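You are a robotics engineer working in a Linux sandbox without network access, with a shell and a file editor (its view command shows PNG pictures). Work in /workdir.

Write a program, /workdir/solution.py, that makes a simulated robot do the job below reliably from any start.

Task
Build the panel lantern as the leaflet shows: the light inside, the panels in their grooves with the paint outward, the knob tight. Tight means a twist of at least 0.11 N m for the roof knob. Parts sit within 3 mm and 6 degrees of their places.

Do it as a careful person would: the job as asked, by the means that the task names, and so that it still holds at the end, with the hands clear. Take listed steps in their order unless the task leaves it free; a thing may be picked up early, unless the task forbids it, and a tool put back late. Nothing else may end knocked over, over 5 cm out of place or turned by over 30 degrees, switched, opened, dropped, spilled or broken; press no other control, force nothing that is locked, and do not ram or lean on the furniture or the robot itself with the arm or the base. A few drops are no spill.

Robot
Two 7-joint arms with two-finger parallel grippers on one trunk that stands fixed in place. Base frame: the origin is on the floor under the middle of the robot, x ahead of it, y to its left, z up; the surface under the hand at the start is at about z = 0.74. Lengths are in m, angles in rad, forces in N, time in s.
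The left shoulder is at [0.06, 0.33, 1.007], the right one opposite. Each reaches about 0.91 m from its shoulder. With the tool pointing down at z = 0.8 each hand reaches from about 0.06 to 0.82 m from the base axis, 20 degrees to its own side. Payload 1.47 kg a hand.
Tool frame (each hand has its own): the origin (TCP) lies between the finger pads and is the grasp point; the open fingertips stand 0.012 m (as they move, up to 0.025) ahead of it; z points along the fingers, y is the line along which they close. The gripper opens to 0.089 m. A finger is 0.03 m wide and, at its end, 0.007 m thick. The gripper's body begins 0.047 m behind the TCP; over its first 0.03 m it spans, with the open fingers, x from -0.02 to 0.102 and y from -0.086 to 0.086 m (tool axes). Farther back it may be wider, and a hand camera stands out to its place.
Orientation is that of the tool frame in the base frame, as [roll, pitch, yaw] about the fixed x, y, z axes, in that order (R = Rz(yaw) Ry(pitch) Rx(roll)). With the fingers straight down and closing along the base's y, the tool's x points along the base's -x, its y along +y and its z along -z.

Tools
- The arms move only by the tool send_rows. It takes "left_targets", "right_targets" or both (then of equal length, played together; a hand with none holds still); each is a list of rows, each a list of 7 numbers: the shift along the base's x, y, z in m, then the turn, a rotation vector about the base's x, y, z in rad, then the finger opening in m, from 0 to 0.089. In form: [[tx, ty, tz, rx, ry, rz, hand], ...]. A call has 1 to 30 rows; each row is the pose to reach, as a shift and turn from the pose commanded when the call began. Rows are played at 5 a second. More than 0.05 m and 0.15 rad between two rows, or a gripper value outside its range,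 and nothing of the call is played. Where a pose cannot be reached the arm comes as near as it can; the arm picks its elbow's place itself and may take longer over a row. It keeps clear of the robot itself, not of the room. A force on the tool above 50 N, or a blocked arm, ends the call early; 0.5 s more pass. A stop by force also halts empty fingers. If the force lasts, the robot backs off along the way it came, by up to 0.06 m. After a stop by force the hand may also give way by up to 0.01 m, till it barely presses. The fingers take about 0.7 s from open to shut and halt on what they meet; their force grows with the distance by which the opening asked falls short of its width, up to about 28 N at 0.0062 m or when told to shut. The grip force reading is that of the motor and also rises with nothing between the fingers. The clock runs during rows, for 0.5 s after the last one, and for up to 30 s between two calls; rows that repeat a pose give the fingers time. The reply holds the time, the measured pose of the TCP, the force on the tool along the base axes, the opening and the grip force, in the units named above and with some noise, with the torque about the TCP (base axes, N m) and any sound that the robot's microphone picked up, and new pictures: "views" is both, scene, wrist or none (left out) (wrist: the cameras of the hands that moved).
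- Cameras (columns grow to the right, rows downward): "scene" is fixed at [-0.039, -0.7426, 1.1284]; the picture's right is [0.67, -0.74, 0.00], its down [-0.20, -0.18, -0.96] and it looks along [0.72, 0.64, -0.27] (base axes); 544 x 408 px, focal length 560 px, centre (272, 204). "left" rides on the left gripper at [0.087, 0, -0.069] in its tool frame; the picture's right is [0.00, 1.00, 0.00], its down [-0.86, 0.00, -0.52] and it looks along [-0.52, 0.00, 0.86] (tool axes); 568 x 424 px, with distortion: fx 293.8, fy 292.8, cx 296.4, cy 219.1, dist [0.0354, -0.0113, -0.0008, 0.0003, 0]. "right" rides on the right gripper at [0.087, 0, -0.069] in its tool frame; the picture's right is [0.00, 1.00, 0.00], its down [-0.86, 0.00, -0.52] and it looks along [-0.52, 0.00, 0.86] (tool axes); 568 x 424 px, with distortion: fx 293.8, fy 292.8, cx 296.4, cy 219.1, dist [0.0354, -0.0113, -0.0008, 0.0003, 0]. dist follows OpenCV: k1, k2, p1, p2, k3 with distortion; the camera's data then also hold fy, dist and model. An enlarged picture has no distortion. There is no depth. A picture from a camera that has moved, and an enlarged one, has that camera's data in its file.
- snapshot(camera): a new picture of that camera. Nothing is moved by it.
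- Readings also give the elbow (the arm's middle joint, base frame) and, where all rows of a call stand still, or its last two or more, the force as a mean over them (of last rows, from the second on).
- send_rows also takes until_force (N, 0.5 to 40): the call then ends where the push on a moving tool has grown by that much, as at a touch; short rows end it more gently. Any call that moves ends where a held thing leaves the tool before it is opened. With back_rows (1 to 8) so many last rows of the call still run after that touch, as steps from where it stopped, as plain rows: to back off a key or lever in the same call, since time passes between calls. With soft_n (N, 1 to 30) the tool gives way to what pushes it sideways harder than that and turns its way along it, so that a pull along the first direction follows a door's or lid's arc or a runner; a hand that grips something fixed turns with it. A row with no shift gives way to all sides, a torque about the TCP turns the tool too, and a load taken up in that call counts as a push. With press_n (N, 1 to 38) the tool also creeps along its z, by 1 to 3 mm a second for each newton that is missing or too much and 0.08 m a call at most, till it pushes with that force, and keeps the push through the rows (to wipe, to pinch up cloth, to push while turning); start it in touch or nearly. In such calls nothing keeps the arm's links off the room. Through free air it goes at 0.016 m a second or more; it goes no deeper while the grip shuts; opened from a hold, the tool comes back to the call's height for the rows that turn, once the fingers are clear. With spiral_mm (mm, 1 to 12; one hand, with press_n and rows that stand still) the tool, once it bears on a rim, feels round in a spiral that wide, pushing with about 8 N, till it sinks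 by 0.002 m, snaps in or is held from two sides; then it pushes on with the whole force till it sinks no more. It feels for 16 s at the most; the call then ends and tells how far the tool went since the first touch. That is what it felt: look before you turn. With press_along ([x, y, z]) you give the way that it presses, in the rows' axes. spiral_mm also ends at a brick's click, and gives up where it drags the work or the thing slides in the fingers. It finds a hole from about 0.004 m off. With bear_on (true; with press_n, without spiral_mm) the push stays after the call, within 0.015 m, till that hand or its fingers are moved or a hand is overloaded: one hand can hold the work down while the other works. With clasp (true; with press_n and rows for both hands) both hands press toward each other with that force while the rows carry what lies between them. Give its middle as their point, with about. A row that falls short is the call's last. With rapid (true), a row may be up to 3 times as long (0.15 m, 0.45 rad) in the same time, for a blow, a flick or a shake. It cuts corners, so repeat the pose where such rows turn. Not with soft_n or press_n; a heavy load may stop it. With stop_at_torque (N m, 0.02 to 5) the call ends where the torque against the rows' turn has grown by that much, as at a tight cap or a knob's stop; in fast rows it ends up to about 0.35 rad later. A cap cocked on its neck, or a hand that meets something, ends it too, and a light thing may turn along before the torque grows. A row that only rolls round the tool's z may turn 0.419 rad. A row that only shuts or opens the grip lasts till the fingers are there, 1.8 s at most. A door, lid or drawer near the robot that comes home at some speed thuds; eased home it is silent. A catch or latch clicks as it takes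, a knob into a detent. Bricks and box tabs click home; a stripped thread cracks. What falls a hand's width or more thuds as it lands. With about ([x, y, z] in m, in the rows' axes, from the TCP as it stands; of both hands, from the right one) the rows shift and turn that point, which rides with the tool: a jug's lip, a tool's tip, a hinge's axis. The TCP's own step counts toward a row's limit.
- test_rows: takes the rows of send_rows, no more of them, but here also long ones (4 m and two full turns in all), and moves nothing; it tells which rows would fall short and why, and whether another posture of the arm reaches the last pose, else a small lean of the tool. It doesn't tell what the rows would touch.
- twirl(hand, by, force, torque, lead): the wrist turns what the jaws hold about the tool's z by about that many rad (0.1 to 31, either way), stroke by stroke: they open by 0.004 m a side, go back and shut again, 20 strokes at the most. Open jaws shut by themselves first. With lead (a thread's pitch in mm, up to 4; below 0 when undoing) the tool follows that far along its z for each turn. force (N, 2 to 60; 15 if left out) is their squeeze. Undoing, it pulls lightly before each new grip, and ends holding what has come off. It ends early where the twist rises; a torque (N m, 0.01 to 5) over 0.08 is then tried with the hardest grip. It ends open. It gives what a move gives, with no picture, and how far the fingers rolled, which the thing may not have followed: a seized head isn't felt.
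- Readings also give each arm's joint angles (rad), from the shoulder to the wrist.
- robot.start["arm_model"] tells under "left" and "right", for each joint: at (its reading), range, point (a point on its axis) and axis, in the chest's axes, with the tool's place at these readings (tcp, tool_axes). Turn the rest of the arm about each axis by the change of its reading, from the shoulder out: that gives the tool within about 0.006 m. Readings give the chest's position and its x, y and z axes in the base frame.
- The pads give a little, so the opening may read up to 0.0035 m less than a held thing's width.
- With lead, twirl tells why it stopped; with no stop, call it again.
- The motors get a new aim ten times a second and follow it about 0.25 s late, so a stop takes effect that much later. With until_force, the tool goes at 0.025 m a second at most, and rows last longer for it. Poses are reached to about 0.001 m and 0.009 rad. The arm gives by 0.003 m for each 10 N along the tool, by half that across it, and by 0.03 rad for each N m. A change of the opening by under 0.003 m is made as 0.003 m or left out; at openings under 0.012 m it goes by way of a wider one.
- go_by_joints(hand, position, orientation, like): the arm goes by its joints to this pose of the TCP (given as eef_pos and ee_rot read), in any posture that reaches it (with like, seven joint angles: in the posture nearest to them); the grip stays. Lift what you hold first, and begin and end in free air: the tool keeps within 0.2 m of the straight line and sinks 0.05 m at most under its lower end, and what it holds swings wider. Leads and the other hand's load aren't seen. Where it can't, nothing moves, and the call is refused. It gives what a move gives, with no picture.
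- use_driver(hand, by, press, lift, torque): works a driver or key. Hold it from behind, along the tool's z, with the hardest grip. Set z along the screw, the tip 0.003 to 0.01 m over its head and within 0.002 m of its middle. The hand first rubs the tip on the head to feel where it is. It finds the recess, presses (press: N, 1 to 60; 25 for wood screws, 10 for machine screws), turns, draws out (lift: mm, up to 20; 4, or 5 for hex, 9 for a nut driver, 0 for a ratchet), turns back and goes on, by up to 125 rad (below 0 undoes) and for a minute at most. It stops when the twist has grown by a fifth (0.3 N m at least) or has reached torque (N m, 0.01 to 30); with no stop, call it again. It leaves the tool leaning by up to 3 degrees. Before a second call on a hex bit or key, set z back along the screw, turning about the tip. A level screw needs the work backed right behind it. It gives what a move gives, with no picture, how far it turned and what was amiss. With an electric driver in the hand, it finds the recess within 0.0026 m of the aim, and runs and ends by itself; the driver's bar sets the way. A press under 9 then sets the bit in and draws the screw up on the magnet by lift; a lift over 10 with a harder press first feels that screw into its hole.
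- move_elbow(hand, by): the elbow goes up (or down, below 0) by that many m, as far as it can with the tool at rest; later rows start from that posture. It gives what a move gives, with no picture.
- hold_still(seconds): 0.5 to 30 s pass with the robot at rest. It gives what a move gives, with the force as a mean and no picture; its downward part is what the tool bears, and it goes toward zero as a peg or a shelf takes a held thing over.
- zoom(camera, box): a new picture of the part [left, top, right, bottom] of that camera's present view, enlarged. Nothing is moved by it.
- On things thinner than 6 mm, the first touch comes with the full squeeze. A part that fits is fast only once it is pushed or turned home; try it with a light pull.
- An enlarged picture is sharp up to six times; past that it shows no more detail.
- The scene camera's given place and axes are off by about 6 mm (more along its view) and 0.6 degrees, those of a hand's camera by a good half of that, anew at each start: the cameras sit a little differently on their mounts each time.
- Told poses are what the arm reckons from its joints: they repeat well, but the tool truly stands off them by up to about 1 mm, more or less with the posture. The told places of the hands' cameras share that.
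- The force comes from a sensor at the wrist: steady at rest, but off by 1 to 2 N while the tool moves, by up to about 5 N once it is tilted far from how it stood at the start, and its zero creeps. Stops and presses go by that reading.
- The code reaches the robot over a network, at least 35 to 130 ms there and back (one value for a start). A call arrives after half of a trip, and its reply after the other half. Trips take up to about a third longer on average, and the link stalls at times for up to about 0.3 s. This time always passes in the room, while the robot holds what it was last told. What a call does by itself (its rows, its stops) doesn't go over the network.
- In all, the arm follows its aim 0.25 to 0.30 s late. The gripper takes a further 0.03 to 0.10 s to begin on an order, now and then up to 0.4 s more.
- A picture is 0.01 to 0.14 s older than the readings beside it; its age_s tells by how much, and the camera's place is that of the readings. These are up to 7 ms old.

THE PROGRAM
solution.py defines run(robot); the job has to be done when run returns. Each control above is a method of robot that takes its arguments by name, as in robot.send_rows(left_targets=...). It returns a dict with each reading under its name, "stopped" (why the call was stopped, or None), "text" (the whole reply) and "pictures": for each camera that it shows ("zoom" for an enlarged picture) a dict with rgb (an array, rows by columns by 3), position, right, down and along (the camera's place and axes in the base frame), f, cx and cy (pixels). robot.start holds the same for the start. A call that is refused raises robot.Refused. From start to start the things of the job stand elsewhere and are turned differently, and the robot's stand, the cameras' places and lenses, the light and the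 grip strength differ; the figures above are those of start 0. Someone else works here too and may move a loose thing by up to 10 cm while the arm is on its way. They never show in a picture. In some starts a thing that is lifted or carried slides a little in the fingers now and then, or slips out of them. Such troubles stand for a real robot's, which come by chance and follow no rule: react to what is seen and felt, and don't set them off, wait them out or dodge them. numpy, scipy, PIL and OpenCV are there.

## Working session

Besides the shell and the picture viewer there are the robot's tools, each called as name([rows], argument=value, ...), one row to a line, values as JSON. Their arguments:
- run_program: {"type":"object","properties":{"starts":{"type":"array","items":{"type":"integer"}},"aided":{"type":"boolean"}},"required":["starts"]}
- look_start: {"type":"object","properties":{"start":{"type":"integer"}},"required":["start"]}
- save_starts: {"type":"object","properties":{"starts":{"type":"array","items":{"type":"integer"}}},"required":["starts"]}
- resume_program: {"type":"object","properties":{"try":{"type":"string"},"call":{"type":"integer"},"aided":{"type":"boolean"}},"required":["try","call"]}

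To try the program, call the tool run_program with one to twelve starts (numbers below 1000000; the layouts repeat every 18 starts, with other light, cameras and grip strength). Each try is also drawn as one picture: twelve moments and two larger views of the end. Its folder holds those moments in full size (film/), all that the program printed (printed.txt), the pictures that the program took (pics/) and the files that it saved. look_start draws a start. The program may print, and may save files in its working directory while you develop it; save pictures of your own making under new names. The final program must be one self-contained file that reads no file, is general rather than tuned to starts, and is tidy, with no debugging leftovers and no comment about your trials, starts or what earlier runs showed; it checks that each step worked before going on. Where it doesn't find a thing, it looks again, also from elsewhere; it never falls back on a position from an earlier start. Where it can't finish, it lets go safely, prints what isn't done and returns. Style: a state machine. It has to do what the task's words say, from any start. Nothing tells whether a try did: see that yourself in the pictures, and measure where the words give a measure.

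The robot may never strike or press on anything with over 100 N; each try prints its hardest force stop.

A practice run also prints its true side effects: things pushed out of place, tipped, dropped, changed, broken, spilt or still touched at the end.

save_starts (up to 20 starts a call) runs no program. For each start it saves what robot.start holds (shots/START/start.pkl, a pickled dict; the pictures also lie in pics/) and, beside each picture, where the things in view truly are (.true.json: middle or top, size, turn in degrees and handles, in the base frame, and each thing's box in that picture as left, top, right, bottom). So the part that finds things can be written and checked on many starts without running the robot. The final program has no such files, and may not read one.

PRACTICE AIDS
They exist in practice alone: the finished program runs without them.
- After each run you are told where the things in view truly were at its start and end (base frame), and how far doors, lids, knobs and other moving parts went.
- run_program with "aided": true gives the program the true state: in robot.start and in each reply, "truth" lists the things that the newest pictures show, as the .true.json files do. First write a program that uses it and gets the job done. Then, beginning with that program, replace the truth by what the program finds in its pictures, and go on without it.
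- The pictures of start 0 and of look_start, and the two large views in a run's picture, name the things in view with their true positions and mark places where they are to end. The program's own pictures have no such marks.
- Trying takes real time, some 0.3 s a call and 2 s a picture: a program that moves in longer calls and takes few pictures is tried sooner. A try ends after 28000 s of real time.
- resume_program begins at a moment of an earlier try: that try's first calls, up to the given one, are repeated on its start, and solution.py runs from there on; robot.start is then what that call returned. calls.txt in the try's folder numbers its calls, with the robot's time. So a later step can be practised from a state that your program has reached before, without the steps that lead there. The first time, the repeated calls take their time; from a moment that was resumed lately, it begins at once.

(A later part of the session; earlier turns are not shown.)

```bash
cd /workdir; ls; wc -l src/*; cat src/10_geometry.py src/20_shapes.py
```

```text
build.py
dev
lg.py
mont.py
pics
runs
shots
solution.py
src
start0
tr.py
  164 src/10_geometry.py
  199 src/20_shapes.py
  270 src/30_vision.py
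  197 src/40_arm.py
   97 src/50_bench.py
  138 src/60_plan.py
  444 src/70_job.py
 1509 total
"""Builds the panel lantern: base, light, four posts, four panels, roof, knob.

Things are found by fitting their outlines to the pictures of the hands' cameras.
A state machine takes one part after the other through pick, align, insert and check.
Lengths are in m and angles in rad, unless a name or a comment says otherwise.
"""
import collections
import copy
import enum
import functools
import heapq
import itertools

import cv2
import numpy as np
from scipy.ndimage import gaussian_filter1d
from scipy.spatial.transform import Rotation

MM = 0.001
DEG = np.pi / 180
QUARTER = np.pi / 2
TABLE_Z = 0.74
UP = np.array([0.0, 0.0, 1.0])
CORNERS = ((1, 1), (-1, 1), (-1, -1), (1, -1))


class Trouble(Exception):
    """A step did not work."""


# ---------------------------------------------------------------- poses

def pose(place=(0, 0, 0), turn=(0, 0, 0)):
    """A 4 x 4 pose from a place and a rotation vector."""
    m = np.eye(4)
    m[:3, :3] = cv2.Rodrigues(np.array(turn, float))[0]
    m[:3, 3] = place
    return m


def upright(x, y, z, yaw=0.0):
    return pose((x, y, z), (0, 0, yaw))


def inverse(m):
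    out = np.eye(4)
    out[:3, :3] = m[:3, :3].T
    out[:3, 3] = -m[:3, :3].T @ m[:3, 3]
    return out


def carry(m, points):
    """Points given in the frame m, in the frame that m is given in."""
    return np.asarray(points) @ m[:3, :3].T + m[:3, 3]


def shifted(m, by):
    out = m.copy()
    out[:3, 3] += by
    return out


def turn_between(a, b):
    return Rotation.from_matrix(b[:3, :3] @ a[:3, :3].T).as_rotvec()


def yaw_of(m):
    return np.arctan2(m[1, 0], m[0, 0])


def lean_of(m):
    return np.arccos(np.clip(m[2, 2], -1, 1))


def wrap(angle, period=2 * np.pi):
    return (angle + period / 2) % period - period / 2


def length(v):
    return float(np.linalg.norm(v))


FINGERS_DOWN = np.diag([1.0, -1.0, -1.0])


def tool_pose(place, heading, tilt=0.0, roll=0.0):
    """Fingers down, the camera toward `heading`; `tilt` swings the fingers to the camera's side."""
    m = pose(place)
    m[:3, :3] = Rotation.from_euler('ZXY', [heading, roll, -tilt]).as_matrix() @ FINGERS_DOWN
    return m


def tool_angles(m):
    heading, roll, pitch = Rotation.from_matrix(m[:3, :3] @ FINGERS_DOWN).as_euler('ZXY')
    return np.array([heading, -pitch, roll])


# ---------------------------------------------------------------- solids

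def boxes(*spans):
    """Boxes as [low corner, high corner], from spans (x0, x1, y0, y1, z0, z1) in mm."""
    return np.sort(np.array(spans, float).reshape(-1, 3, 2), axis=2).transpose(0, 2, 1) * MM


def round_boxes(radius, z0, z1):
    """Spans of three boxes that together come close to an upright cylinder."""
    return [(-a * radius, a * radius, -b * radius, b * radius, z0, z1)
            for a, b in ((0.97, 0.35), (0.73, 0.73), (0.35, 0.97))]


def skin(solids, step=8 * MM):
    """Points all over the faces of some boxes."""
    out = []
    for low, high in solids:
        axes = [np.linspace(a, b, int(np.ceil((b - a) / step)) + 1) for a, b in zip(low, high)]
        grid = np.stack(np.meshgrid(*axes), -1).reshape(-1, 3)
        out.append(grid[(np.isclose(grid, low) | np.isclose(grid, high)).any(1)])
    return np.concatenate(out)


def distance_to(points, frame, solids):
    """How far each point is from the nearest of the boxes; below 0 inside."""
    local = carry(inverse(frame), points)[:, None]
    beyond = np.maximum(solids[:, 0] - local, local - solids[:, 1])
    return (np.linalg.norm(np.maximum(beyond, 0), axis=2) + np.minimum(beyond.max(2), 0)).min(1)


def hidden_by(points, eye, frame, solids, grow):
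    """Which points the boxes, grown on all sides, hide from the eye."""
    back = inverse(frame)
    start = carry(back, eye)
    way = carry(back, points) - start
    way = np.where(np.abs(way) < 1e-9, 1e-9, way)[:, None]
    a, b = (solids[:, 0] - grow - start) / way, (solids[:, 1] + grow - start) / way
    enter, leave = np.minimum(a, b).max(2), np.maximum(a, b).min(2)
    return ((enter < leave) & (enter < 1) & (leave > 0)).any(1)


def tip_ahead(gap):
    """How far the fingertips stand ahead of the TCP."""
    return 0.0247 - 0.0127 * (max(gap, 0) / 0.089) ** 2.6


def finger_boxes(gap):
    g, tip = gap / 2 / MM, tip_ahead(gap) / MM
    spans = []
    for s in (1, -1):
        spans += [(-15, 15, s * g, s * (g + 7), tip - 52, tip),
                  (-10, 10, s * g, s * (g + 15), tip - 50, tip - 12),
                  (-14, 14, s * g, s * (g + 22), tip - 60, tip - 42),
                  (-9, 9, s * g, s * (g + 38), tip - 72, tip - 52),
                  (-9, 9, s * g, s * (55 + 0.72 * g), tip - 100, tip - 61)]
    return boxes(*spans)


HAND_BOXES = boxes((-30, 30, -52, 52, -160, -47), (-56, -30, -20, 20, -118, -72),
                   (66, 104, -22, 22, -102, -58), (30, 80, -8, 8, -125, -82), (-45, 45, -45, 45, -290, -160))
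HAND_SKIN = skin(HAND_BOXES, 12 * MM)


@functools.cache
def hand_skin(gap):
    return np.concatenate([skin(finger_boxes(gap)), HAND_SKIN])


# ---------------------------------------------------------------- shapes (in mm, the origin under the middle)
# An edge sample is [point, direction, normal of one face, normal of the other face].

def straight_edge(a, b, one, other, step=5.0, trim=1.0):
    a, b = np.array(a, float), np.array(b, float)
    along = (b - a) / length(b - a)
    room = length(b - a) - 2 * trim
    count = max(1, round(room / step))
    return [(a + along * (trim + room * (k + 0.5) / count), along, one, other) for k in range(count)]


def rim(corners, z, facing=1, **spacing):
    """The edges round a level face; its corners go counter-clockwise (clockwise for a hole)."""
    out = []
    for (ax, ay), (bx, by) in zip(corners, corners[1:] + corners[:1]):
        outward = np.array([by - ay, ax - bx, 0]) / np.hypot(bx - ax, by - ay)
        out += straight_edge((ax, ay, z), (bx, by, z), facing * UP, outward, **spacing)
    return out


def rectangle(half_x, half_y, x=0, y=0):
    return [(x + a * half_x, y + b * half_y) for a, b in CORNERS]


def ring(radius, z, facing=1, count=32, x=0, y=0):
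    """A round edge; the radius of a hole is below 0."""
    out = []
    for angle in np.arange(count) * 2 * np.pi / count:
        outward = np.array([np.cos(angle), np.sin(angle), 0])
        out.append(((x, y, z) + radius * outward, np.cross(UP, outward), facing * UP, outward))
    return out


def risers(half_x, half_y, height, **spacing):
    return [sample for a, b in CORNERS for sample in straight_edge(
        (a * half_x, b * half_y, 0), (a * half_x, b * half_y, height), (a, 0, 0), (0, b, 0), **spacing)]


def slab(half_x, half_y, height):
    corners = rectangle(half_x, half_y)
    return rim(corners, height, step=7, trim=4) + rim(corners, 0, -1, step=10, trim=4)


def dots(colour, outline, z):
    """Colour probes on an outline's corners and between them."""
    corners = np.array(outline, float)
    between = [a + (b - a) * t for a, b in zip(corners, np.roll(corners, -1, 0))
               for t in np.linspace(0, 1, max(1, round(length(b - a) / 20)), endpoint=False)]
    return [(colour, x, y, z) for x, y in between]


def circle(radius, count=10):
    return [(radius * np.cos(a), radius * np.sin(a)) for a in np.arange(count) * 2 * np.pi / count]


class Shape:
    def __init__(self, name, spans, edges=(), probes=(), period=0.0, drums=(), rounded=False):
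        self.name = name
        self.period = period            # the turn that leaves it alike; 0 for a round thing
        self.rounded = rounded          # its edges show only where they are its outline
        self.solids = boxes(*spans)
        self.skin = skin(self.solids)
        self.height = self.solids[:, 1, 2].max()
        self.radius = np.hypot(*self.skin[:, :2].T).max()
        self.edges = np.array(edges, float).reshape(-1, 4, 3) * np.array([MM, 1, 1, 1])[:, None]
        self.drums = np.array(drums, float).reshape(-1, 3) * MM     # radius, from z, to z
        self.probes = [(colour, np.array(point) * MM) for colour, *point in probes]

    def joined(self, others):
        """This shape and others, given with their poses in its frame and square to it, as one."""
        whole = copy.copy(self)
        for shape, m in others:
            whole.solids = np.concatenate([whole.solids, np.sort(carry(m, shape.solids), axis=1)])
            if shape.period:
                edges = shape.edges @ m[:3, :3].T
                edges[:, 0] += m[:3, 3]
                whole.edges = np.concatenate([whole.edges, edges])
        return whole


SOCKETS = [(43 * a, 43 * b) for a, b in CORNERS]
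GROOVED = [(9.9, 9.9), (2.6, 9.9), (2.6, 5), (-2.6, 5), (-2.6, 9.9), (-9.9, 9.9), (-9.9, -9.9), (9.9, -9.9),
           (9.9, -2.6), (5, -2.6), (5, 2.6), (9.9, 2.6)]
GROOVE_LIPS = [sample for s in (1, -1) for sample in
               straight_edge((10, 2.5 * s, 14), (10, 2.5 * s, 104), (1, 0, 0), (1, 0, 0), step=12)
               + straight_edge((2.5 * s, 10, 14), (2.5 * s, 10, 104), (0, 1, 0), (0, 1, 0), step=12)]

BASE = Shape(
    'base', [(-64, 64, -64, 64, 0, 22)],
    slab(64, 64, 22) + ring(-19.8, 22, count=20)
    + [sample for x, y in SOCKETS for sample in rim(rectangle(10.5, 10.5, x, y)[::-1], 22, step=4)],
    dots('brown', rectangle(59, 59), 22) + dots('brown', circle(28), 22) + dots('table', rectangle(72, 72), 11),
    QUARTER)
ROOF = Shape(
    'roof', [(-64, 64, -64, 64, 0, 8)] + round_boxes(18, 8, 28) + [(-4, 4, -4, 4, 28, 40)],
    slab(64, 64, 8) + [sample for x, y in SOCKETS for sample in ring(-4.8, 8, count=12, x=x, y=y)]
    + ring(17.6, 27.4, count=16) + ring(3.3, 40, count=10),
    dots('brown', rectangle(59, 59), 8) + dots('brown', circle(28), 8) + dots('table', rectangle(71, 71), 4),
    QUARTER, [(18, 12, 25), (4, 30, 38)])
POST_BLOCK = Shape(
    'post block', [(-52, 52, -52, 52, 0, 24)], slab(52, 52, 24),
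    dots('wood', rectangle(47, 47), 24) + dots('wood', circle(20), 24) + dots('table', rectangle(60, 60), 12), QUARTER)
PANEL_BLOCK = Shape(
    'panel block', [(-50, 50, -90, 90, 0, 22)], slab(50, 90, 22),
    dots('wood', rectangle(45, 85), 22) + dots('table', rectangle(58, 98), 11), np.pi)
POST = Shape(           # the grooves face +x and +y
    'post', [(-10, 10, -10, 10, 0, 104), (-4, 4, -4, 4, 104, 116)],
    rim(GROOVED, 104, step=1.6, trim=0.7) + rim(rectangle(10, 10), 0, -1, step=1.5)
    + risers(10, 10, 104, step=6) + GROOVE_LIPS,
    [('wood', x, y, z) for x, y in rectangle(7, 7) for z in (30, 65, 104)], 2 * np.pi)
PANEL = Shape(          # the paint faces -y
    'panel', [(-37.5, 37.5, -2, 2, 0, 88)],
    rim(rectangle(37.5, 2), 88, step=2.5, trim=0.7) + rim(rectangle(37.5, 2), 0, -1, step=2.5, trim=0.7)
    + risers(37.5, 2, 88, step=4),
    dots('wood', [(-35, 0), (35, 0)], 88), 2 * np.pi)
LIGHT = Shape(
    'light', round_boxes(19, 0, 18) + [(-4.5, 4.5, -4.5, 4.5, 18, 37)],
    ring(18.45, 17.45, count=48) + ring(18.45, 0.55, -1, count=48),
    dots('white', circle(14), 18) + [('flame', 0, 0, 26)] * 4 + dots('table', circle(28), 9),
    drums=[(19, 2, 16)], rounded=True)
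KNOB = Shape(
    'knob', round_boxes(9, 0, 15) + round_boxes(13.8, 15, 27),
    ring(13.7, 25.5) + ring(13.7, 15, -1) + ring(9, 0, -1, count=16),
    dots('gold', circle(9), 26) + dots('table', circle(22), 18),
    drums=[(13.7, 16, 25), (9, 1, 13)])
LEAFLET = Shape(        # it leans back toward +x
    'leaflet', [(0.45 * z, 200, -212, 212, z, z + 27) for z in range(0, 270, 27)],
    probes=[probe for y in range(-204, 205, 24) for probe in (('white', 3, y, 6), ('table', -9, y, 0))]
    + [probe for s in (1, -1) for z in (5, 12, 19, 26) for probe in
       (('white', 0.47 * z, 205 * s, z), ('table', 0.47 * z, 218 * s, z))], period=2 * np.pi)

POST_HOLES = [upright(30 * MM * a, 30 * MM * b, 8 * MM) for a, b in CORNERS]
PANEL_SLOTS = [upright(0, y * MM, 8 * MM) for y in (-67.5, -22.5, 22.5, 67.5)]
LIGHT_SEAT = upright(0, 0, 16 * MM)
POST_SEATS = [upright(x * MM, y * MM, 8 * MM, np.pi + k * QUARTER) for k, (x, y) in enumerate(SOCKETS)]
PANEL_SEATS = [upright(0, 0, 0, k * QUARTER) @ upright(0, 43 * MM, 22 * MM, np.pi) for k in range(4)]
ROOF_SEAT = upright(0, 0, 112 * MM)
KNOB_SEAT = upright(0, 0, 28 * MM)

# How far a part travels inside what takes it.
ENTRY = {LIGHT: 6 * MM, POST: 14 * MM, PANEL: 90 * MM, ROOF: 12 * MM, KNOB: 12 * MM}

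Grasp = collections.namedtuple('Grasp', 'tool pads width opening overlap cost')


def grasps(width, opening, top, depth, headings, tilts):
    """Ways to shut the jaws on a part, their tips twice `depth` below its `top`; the first tilt is the best."""
    out, height = [], top - depth
    for heading, (rank, tilt) in itertools.product(headings, enumerate(tilts)):
        tool = tool_pose((0, 0, height * MM), heading * DEG, tilt * DEG)
        tool = shifted(tool, tool[:3, 2] * (depth * MM - tip_ahead(width * MM)))
        out.append(Grasp(tool, upright(0, 0, height * MM, heading * DEG),
                         width * MM, opening * MM, 2 * depth * MM, 0.25 * rank))
    return out


ROUND, SQUARE = range(0, 360, 30), range(0, 360, 90)
FOR_BUILDING = {LIGHT: grasps(38, 62, 18, 5, ROUND, [0]),
                POST: grasps(20, 40, 104, 16, SQUARE, [20, 10, 30, 0]),
                PANEL: grasps(4, 22, 88, 14, [0, 180], [0]),
                ROOF: grasps(36, 60, 28, 8.5, SQUARE, [0]),
                KNOB: grasps(27.5, 52, 26, 8, ROUND, [0])}
FOR_MOVING = {LIGHT: grasps(38, 62, 18, 5, ROUND, [0, 15, 30]),
              POST: grasps(20, 40, 104, 16, SQUARE, [20, 0, 40]),
              PANEL: grasps(75, 89, 88, 11, [90, 270], [20, 35, 5]),
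              ROOF: grasps(36, 60, 28, 6.5, ROUND, [0, 15]),
              KNOB: grasps(27.5, 52, 26, 8, ROUND, [0, 15, 30])}


class Thing:
    """A thing that lies on the table or rides with a carrier: a block, the base or a hand."""

    def __init__(self, shape, place, carrier=None):
        self.shape, self.carrier, self.local = shape, carrier, place

    @property
    def pose(self):
        return self.carrier.pose @ self.local if self.carrier else self.local

    @pose.setter
    def pose(self, m):
        self.local = inverse(self.carrier.pose) @ m if self.carrier else m

    @property
    def place(self):
        return self.pose[:3, 3]

    @property
    def points(self):
        return carry(self.pose, self.shape.skin)

    def rides_on(self, thing):
        return self.carrier is thing or isinstance(self.carrier, Thing) and self.carrier.rides_on(thing)

    def ride_with(self, carrier):
        m = self.pose
        self.carrier = carrier
        self.pose = m
```

```bash
cd /workdir; cat src/30_vision.py
```

```text
# ---------------------------------------------------------------- pictures

def camera_pose(picture):
    m = pose(picture['position'])
    m[:3, :3] = Rotation.from_matrix(np.array([picture[k] for k in ('right', 'down', 'along')]).T).as_matrix()
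    return m


def ramp(value, zero, one):
    return np.clip((value - zero) / (one - zero), 0, 1)


def log_colours(rgb):
    """Per pixel: redness, blueness and brightness, as logarithms."""
    r, g, b = np.moveaxis(np.log(cv2.GaussianBlur(rgb, (0, 0), 0.8) + 3), 2, 0)
    return np.dstack([r - g, b - g, g])


Crossings = collections.namedtuple('Crossings', 'pixels across pixel_size offsets width slope peaks')


class Shot:
    """A picture of a hand's camera, free of distortion."""

    def __init__(self, picture, arm):
        self.arm, self.tool, self.gap = arm, arm.pose, arm.gap
        self.told = camera_pose(picture)
        self.focal = picture['f']
        self.centre = np.array([picture['cx'], picture['cy']]) - 0.5
        rgb = picture['rgb']
        if 'dist' in picture:
            lens, pinhole = (np.array([[self.focal, 0, self.centre[0]], [0, fy, self.centre[1]], [0, 0, 1]])
                             for fy in (picture['fy'], self.focal))
            rgb = cv2.undistort(rgb, lens, np.array(picture['dist']), None, pinhole)
        self.rgb = rgb.astype(np.float32)
        self.size = np.array(rgb.shape[1::-1])

    @property
    def eye(self):
        return self.told @ self.arm.mount

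    def project(self, points):
        local = carry(inverse(self.eye), points)
        return local[..., :2] / np.maximum(local[..., 2:], 1e-4) * self.focal + self.centre

    def inside(self, pixels, margin=2):
        return ((pixels > margin) & (pixels < self.size - 1 - margin)).all(-1)

    def sees(self, points, things, grow=1.2 * MM):
        """Which points lie in the picture, with neither the fingers nor the things before them."""
        eye = self.eye[:3, 3]
        seen = self.inside(self.project(points), 8) & ~hidden_by(points, eye, self.tool, finger_boxes(self.gap), MM)
        for thing in things:
            seen &= ~hidden_by(points, eye, thing.pose, thing.shape.solids, grow)
        return seen

    @staticmethod
    def sample(image, pixels, how=cv2.INTER_LINEAR):
        return cv2.remap(image, pixels.astype(np.float32), None, how, borderMode=cv2.BORDER_REPLICATE)

    def table_colour(self):
        """The commonest colour where the table is."""
        pixels = self.project(grid(np.arange(0.5, 0.76, 0.005), np.arange(-0.45, 0.28, 0.005), TABLE_Z))
        colours = self.sample(log_colours(self.rgb), pixels)[self.inside(pixels)]
        return np.median(colours[colours[:, 0] <= np.median(colours[:, 0])], axis=0)

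    def colours(self):
        """How well each pixel agrees with each named colour, from 0 to 1."""
        red, blue, bright = np.moveaxis(log_colours(self.rgb) - self.arm.table_colour.astype(np.float32), 2, 0)
        warm, rosy = ramp(red, 0.1, 0.18), red + blue
        return {'table': ramp(red, 0.16, 0.1) * ramp(red, -0.16, -0.1) * ramp(bright, -1.7, -1.3),
                'wood': warm * ramp(rosy, 0.24, 0.17) * ramp(rosy, -0.3, -0.15) * ramp(bright, -1.5, -1.1),
                'brown': ramp(red, 0.18, 0.28) * ramp(rosy, 0.15, 0.22) * ramp(bright, -0.1, -0.35),
                'white': ramp(red, 0.05, 0.1) * ramp(red, 0.26, 0.2) * ramp(rosy, 0.1, 0.17) * ramp(bright, -0.9, -0.6),
                'gold': warm * ramp(rosy, -0.15, -0.4),
                'flame': ramp(red, 0.18, 0.26) * ramp(rosy, 0.15, 0.05)}

    def crossings(self, points, directions, reach):
        """Lines across the edges at the points: where they lie and how steeply the colour changes along them."""
        pixels = self.project(points)
        along = self.project(points + directions * 1e-4) - pixels
        along /= np.maximum(np.linalg.norm(along, axis=1, keepdims=True), 1e-9)
        across = along[:, ::-1] * (1, -1)
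        pixel_size = carry(inverse(self.eye), points)[:, 2] / self.focal
        width = np.clip(reach / pixel_size, 2, 60)[:, None]
        offsets = np.arange(-np.ceil(width.max()) - 4, np.ceil(width.max()) + 4.1, 0.5)
        line = pixels[:, None] + offsets[:, None] * across[:, None]
        profile = sum(self.sample(self.rgb, line + k * along[:, None], cv2.INTER_CUBIC) for k in range(-2, 3)) / 5
        slope = 2 * np.linalg.norm(gaussian_filter1d(profile, 2, axis=1, order=1), axis=2)
        peaks = (slope >= np.roll(slope, 1, 1)) & (slope > np.roll(slope, -1, 1)) & (slope > 2) & (np.abs(offsets) <= width)
        return Crossings(pixels, across, pixel_size, offsets, width, slope, peaks)

    def planes(self, pixels, across):
        """Normals, in the camera's frame, of the planes through the eye and lines in the picture."""
        return np.column_stack([across, -(across * (pixels - self.centre) / self.focal).sum(1)])

    def edge_planes(self, points, directions, reach):
        """Finds edges near the points: the planes through them and the eye, which were found, and the pixels' size."""
        pixels, across, pixel_size, offsets, width, slope, peaks = self.crossings(points, directions, reach)
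        merit = peaks * np.sqrt(slope) * np.exp(-0.7 * (offsets / width) ** 2)
        best, rows = np.clip(merit.argmax(1), 1, len(offsets) - 2), np.arange(len(points))
        before, at, after = (slope[rows, best + k] for k in (-1, 0, 1))
        shift = offsets[best] + 0.25 * np.clip((before - after) / np.minimum(before - 2 * at + after, -1e-6), -1, 1)
        normals = self.planes(pixels + shift[:, None] * across, across)
        return normals / np.linalg.norm(normals, axis=1, keepdims=True), merit.max(1) > 0, pixel_size


def grid(xs, ys, z):
    x, y = np.meshgrid(xs, ys, indexing='ij')
    return np.dstack([x, y, np.full_like(x, z)])


def visible_edges(shot, shape, m, things):
    """Points and directions, in the shape's frame, of the edges that the shot shows."""
    eye = carry(inverse(m), shot.eye[:3, 3])
    sight = eye - shape.edges[:, 0]
    sight /= np.linalg.norm(sight, axis=1, keepdims=True)
    facing = (shape.edges[:, 2:] * sight[:, None]).sum(2)
    grazed = (facing.min(1) > 0) & (shape.rounded | (facing.min(1) < 0.07))
    end_on = np.abs((shape.edges[:, 1] * sight).sum(1)) > 0.995
    edges = list(shape.edges[(facing.max(1) > 0.07) & ~grazed & ~end_on, :2])
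    for radius, low, high in shape.drums:
        if np.hypot(*eye[:2]) > 2 * radius:
            for side in (1, -1):
                angle = np.arctan2(eye[1], eye[0]) + side * np.arccos(radius / np.hypot(*eye[:2]))
                edges += [((radius * np.cos(angle), radius * np.sin(angle), z), UP) for z in np.linspace(low, high, 5)]
    points, directions = np.array(edges).reshape(-1, 2, 3).transpose(1, 0, 2)
    seen = shot.sees(carry(m, points), things) & ~hidden_by(points, eye, np.eye(4), shape.solids, -1.2 * MM)
    return points[seen], directions[seen]


SCAN = [True]
Fit = collections.namedtuple('Fit', 'pose share count')


def freedom(x, y, z, roll, pitch, yaw):
    """How far a thing may be from a guess along and about its own axes, from mm and degrees."""
    return np.array([x * MM, y * MM, z * MM, roll * DEG, pitch * DEG, yaw * DEG])


ON_TABLE = freedom(10, 10, 1, 0, 0, 10)


def scan(shots, shape, guess, slack, things, reach, about):
    """Of very many steps within reach, the one that lays most of the shape's edges on edges of the pictures."""
    tables, lever = [], np.zeros(6)
    for shot in shots:
        points, directions = visible_edges(shot, shape, guess, things)
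        if len(points):
            lines = shot.crossings(carry(guess, points), directions @ guess[:3, :3].T, 1.5 * reach)
            own = shot.planes(lines.pixels, lines.across) @ (inverse(shot.eye) @ guess @ about)[:3, :3]
            slopes = np.hstack([own, np.cross(carry(inverse(about), points), own)])
            blur = max(2.0, 0.8 * MM / np.median(lines.pixel_size))
            merit = 2.5 * blur * gaussian_filter1d(lines.peaks * np.sqrt(np.minimum(lines.slope / 10, 1)), blur, axis=1)
            tables.append((2 * slopes / lines.pixel_size[:, None], np.minimum(merit, 1)))
            lever = np.maximum(lever, np.abs(slopes).max(0))
    dice, best = np.random.default_rng(0), np.zeros((1, 6))
    spread = np.minimum(1, 0.6 * reach / np.maximum(lever * slack, 1e-9)) * (slack > 0)
    for narrow in (1, 0.4, 0.15) if tables else ():
        trials = np.vstack([best, dice.choice(best, 1000) + dice.normal(size=(1000, 6)) * spread * narrow])
        hits = [merit[np.arange(len(merit)), np.clip(np.rint(trials * slack @ slopes.T + merit.shape[1] // 2),
                                                     0, merit.shape[1] - 1).astype(int)] for slopes, merit in tables]
        best = trials[np.argsort(0.008 * (trials ** 2).sum(1) - np.hstack(hits).mean(1))[:12]]
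    return best[0]


def fit(shots, shape, guess, slack=ON_TABLE, things=(), reach=3 * MM, about=np.eye(4), mount_slack=None):
    """Moves a shape until its edges lie on those of the pictures; with mount_slack the camera's mount too.

    The slack counts along and round the axes of `about`, a pose in the shape's frame.
    The result tells which share of how many edge samples lie on an edge.
    """
    slack = np.concatenate([slack, np.zeros(6) if mount_slack is None else mount_slack])
    if not shape.period and lean_of(guess) < 0.1:
        slack[5] = 0
        slack[2] *= slack[3] > 0
    arm, mount = shots[0].arm, shots[0].arm.mount
    change, m = np.zeros(12), guess
    if mount_slack is None and SCAN[0]:
        change[:6] = scan(shots, shape, guess, slack[:6], things, reach, about)
        m, reach = guess @ about @ pose(*(change * slack)[:6].reshape(2, 3)) @ inverse(about), 1.2 * MM
    reaches = [reach] + list(np.geomspace(reach, 0.7 * MM, 2 + int(np.log2(max(reach / MM, 1)) * 1.5))) + [0.7 * MM]
    for reach in reaches:
        found, count = [], 0
        for shot in shots:
            points, directions = visible_edges(shot, shape, m, things)
            count += len(points)
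            if len(points):
                planes, ok, pixel = shot.edge_planes(carry(m, points), directions @ m[:3, :3].T, reach)
                found.append((shot, carry(inverse(about), points[ok]), planes[ok], pixel[ok]))
        if sum(len(points) for _, points, _, _ in found) < 6:
            return Fit(guess, 0.0, count)
        pixel = np.concatenate([f[3] for f in found])
        scale = np.maximum(0.3 * reach, 0.4 * pixel)
        for _ in range(5):
            misses, slopes = [], []
            for shot, points, planes, _ in found:
                to_camera = inverse(shot.eye) @ m @ about
                seen, own = carry(to_camera, points), planes @ to_camera[:3, :3]
                misses.append((planes * seen).sum(1))
                slopes.append(np.hstack([own, np.cross(points, own), -planes, -np.cross(seen, planes)]))
            misses, slopes = np.concatenate(misses), np.concatenate(slopes) * slack
            weights = 1 / (4 * scale ** 2 + 4 * misses ** 2)
            change -= np.linalg.solve(slopes.T * weights @ slopes + np.eye(12), slopes.T * weights @ misses + change)
            step = change * slack
            m = guess @ about @ pose(step[:3], step[3:6]) @ inverse(about)
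            if mount_slack is not None:
                arm.mount = mount @ pose(step[6:9], step[9:])
    close = np.abs(misses) < np.maximum((0.35 if shape.period else 0.6) * MM, 0.9 * pixel)
    return Fit(m, float(close.sum() / count), count)


def best_fit(shots, shape, guesses, *limits):
    """Fits from one guess after the other till one is good; a later one has to be clearly better."""
    best = None
    for guess in guesses:
        result = fit(shots, shape, guess, *limits)
        if best is None or result.share * min(1, result.count / max(best.count, 1)) > best.share + 0.08:
            best = result
        if best.share > (0.9 if shape is PANEL else 0.8):
            break
    return best


def grooves_ahead(shot, m):
    """A post's pose, turned by quarters until its grooves are those that the shot shows from above."""
    steps = []
    for k in range(4):
        walls = grid(np.arange(6, 9.1, 0.5), [-3.5, -1.5, 1.5, 3.5], 104) * MM
        colours = np.log(shot.sample(shot.rgb, shot.project(carry(m @ upright(0, 0, 0, k * QUARTER), walls))) + 5)
        steps.append(np.abs(colours[:, ::2] - colours[:, 1::2]).mean())
    k = max(range(4), key=lambda k: min(steps[k], steps[(k + 1) % 4]))
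    if min(steps[k], steps[(k + 1) % 4]) < 1.6 * max(steps[k - 1], steps[k - 2]):
        raise Trouble('the grooves of a post are not seen')
    return m @ upright(0, 0, 0, k * QUARTER)


def search(shots, shape, low, high, yaws=None, most=4, more_probes=(), z=TABLE_Z, step=3 * MM):
    """Upright poses between two corners where the colours suit the shape, the best first, with their scores."""
    if yaws is None:
        yaws = np.arange(0, shape.period, 4 * DEG) if shape.period else [0.0]
    probes = shape.probes + list(more_probes)
    pad = int(max(np.hypot(*point[:2]) for _, point in probes) / step) + 2
    xs, ys = (a + step * np.arange(-pad, round((b - a) / step) + 1 + pad) for a, b in zip(low, high))
    maps = {}
    for colour, level in {(colour, point[2]) for colour, point in probes}:
        total = weight = 0
        for shot in shots:
            pixels = shot.project(grid(xs, ys, z + level))
            seen = shot.inside(pixels)
            total, weight = total + shot.sample(shot.colours[colour], pixels) * seen, weight + seen
        maps[colour, level] = ((total + 0.003) / (weight + 0.01)).astype(np.float32)
    scores = np.zeros((len(yaws), len(xs) - 2 * pad, len(ys) - 2 * pad), np.float32)
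    for score, yaw in zip(scores, yaws):
        sums, counts, turn = [0, 0], [0, 0], upright(0, 0, 0, yaw)
        for colour, point in probes:
            i, j = pad + np.round(carry(turn, point)[:2] / step).astype(int)
            around = colour == 'table'
            sums[around] = sums[around] + maps[colour, point[2]][i:i + score.shape[0], j:j + score.shape[1]]
            counts[around] += 1
        score[:] = sums[0] / counts[0] * (0.4 + 0.6 * sums[1] / counts[1] if counts[1] else 1)
    scores = gaussian_filter1d(gaussian_filter1d(scores, 0.7, axis=1), 0.7, axis=2)
    out, apart = [], int(0.5 * shape.radius / step) + 1
    for _ in range(most):
        k, i, j = np.unravel_index(scores.argmax(), scores.shape)
        out.append((upright(xs[i + pad], ys[j + pad], z, yaws[k]), float(scores[k, i, j])))
        scores[:, max(i - apart, 0):i + apart + 1, max(j - apart, 0):j + apart + 1] = 0
    return out
```

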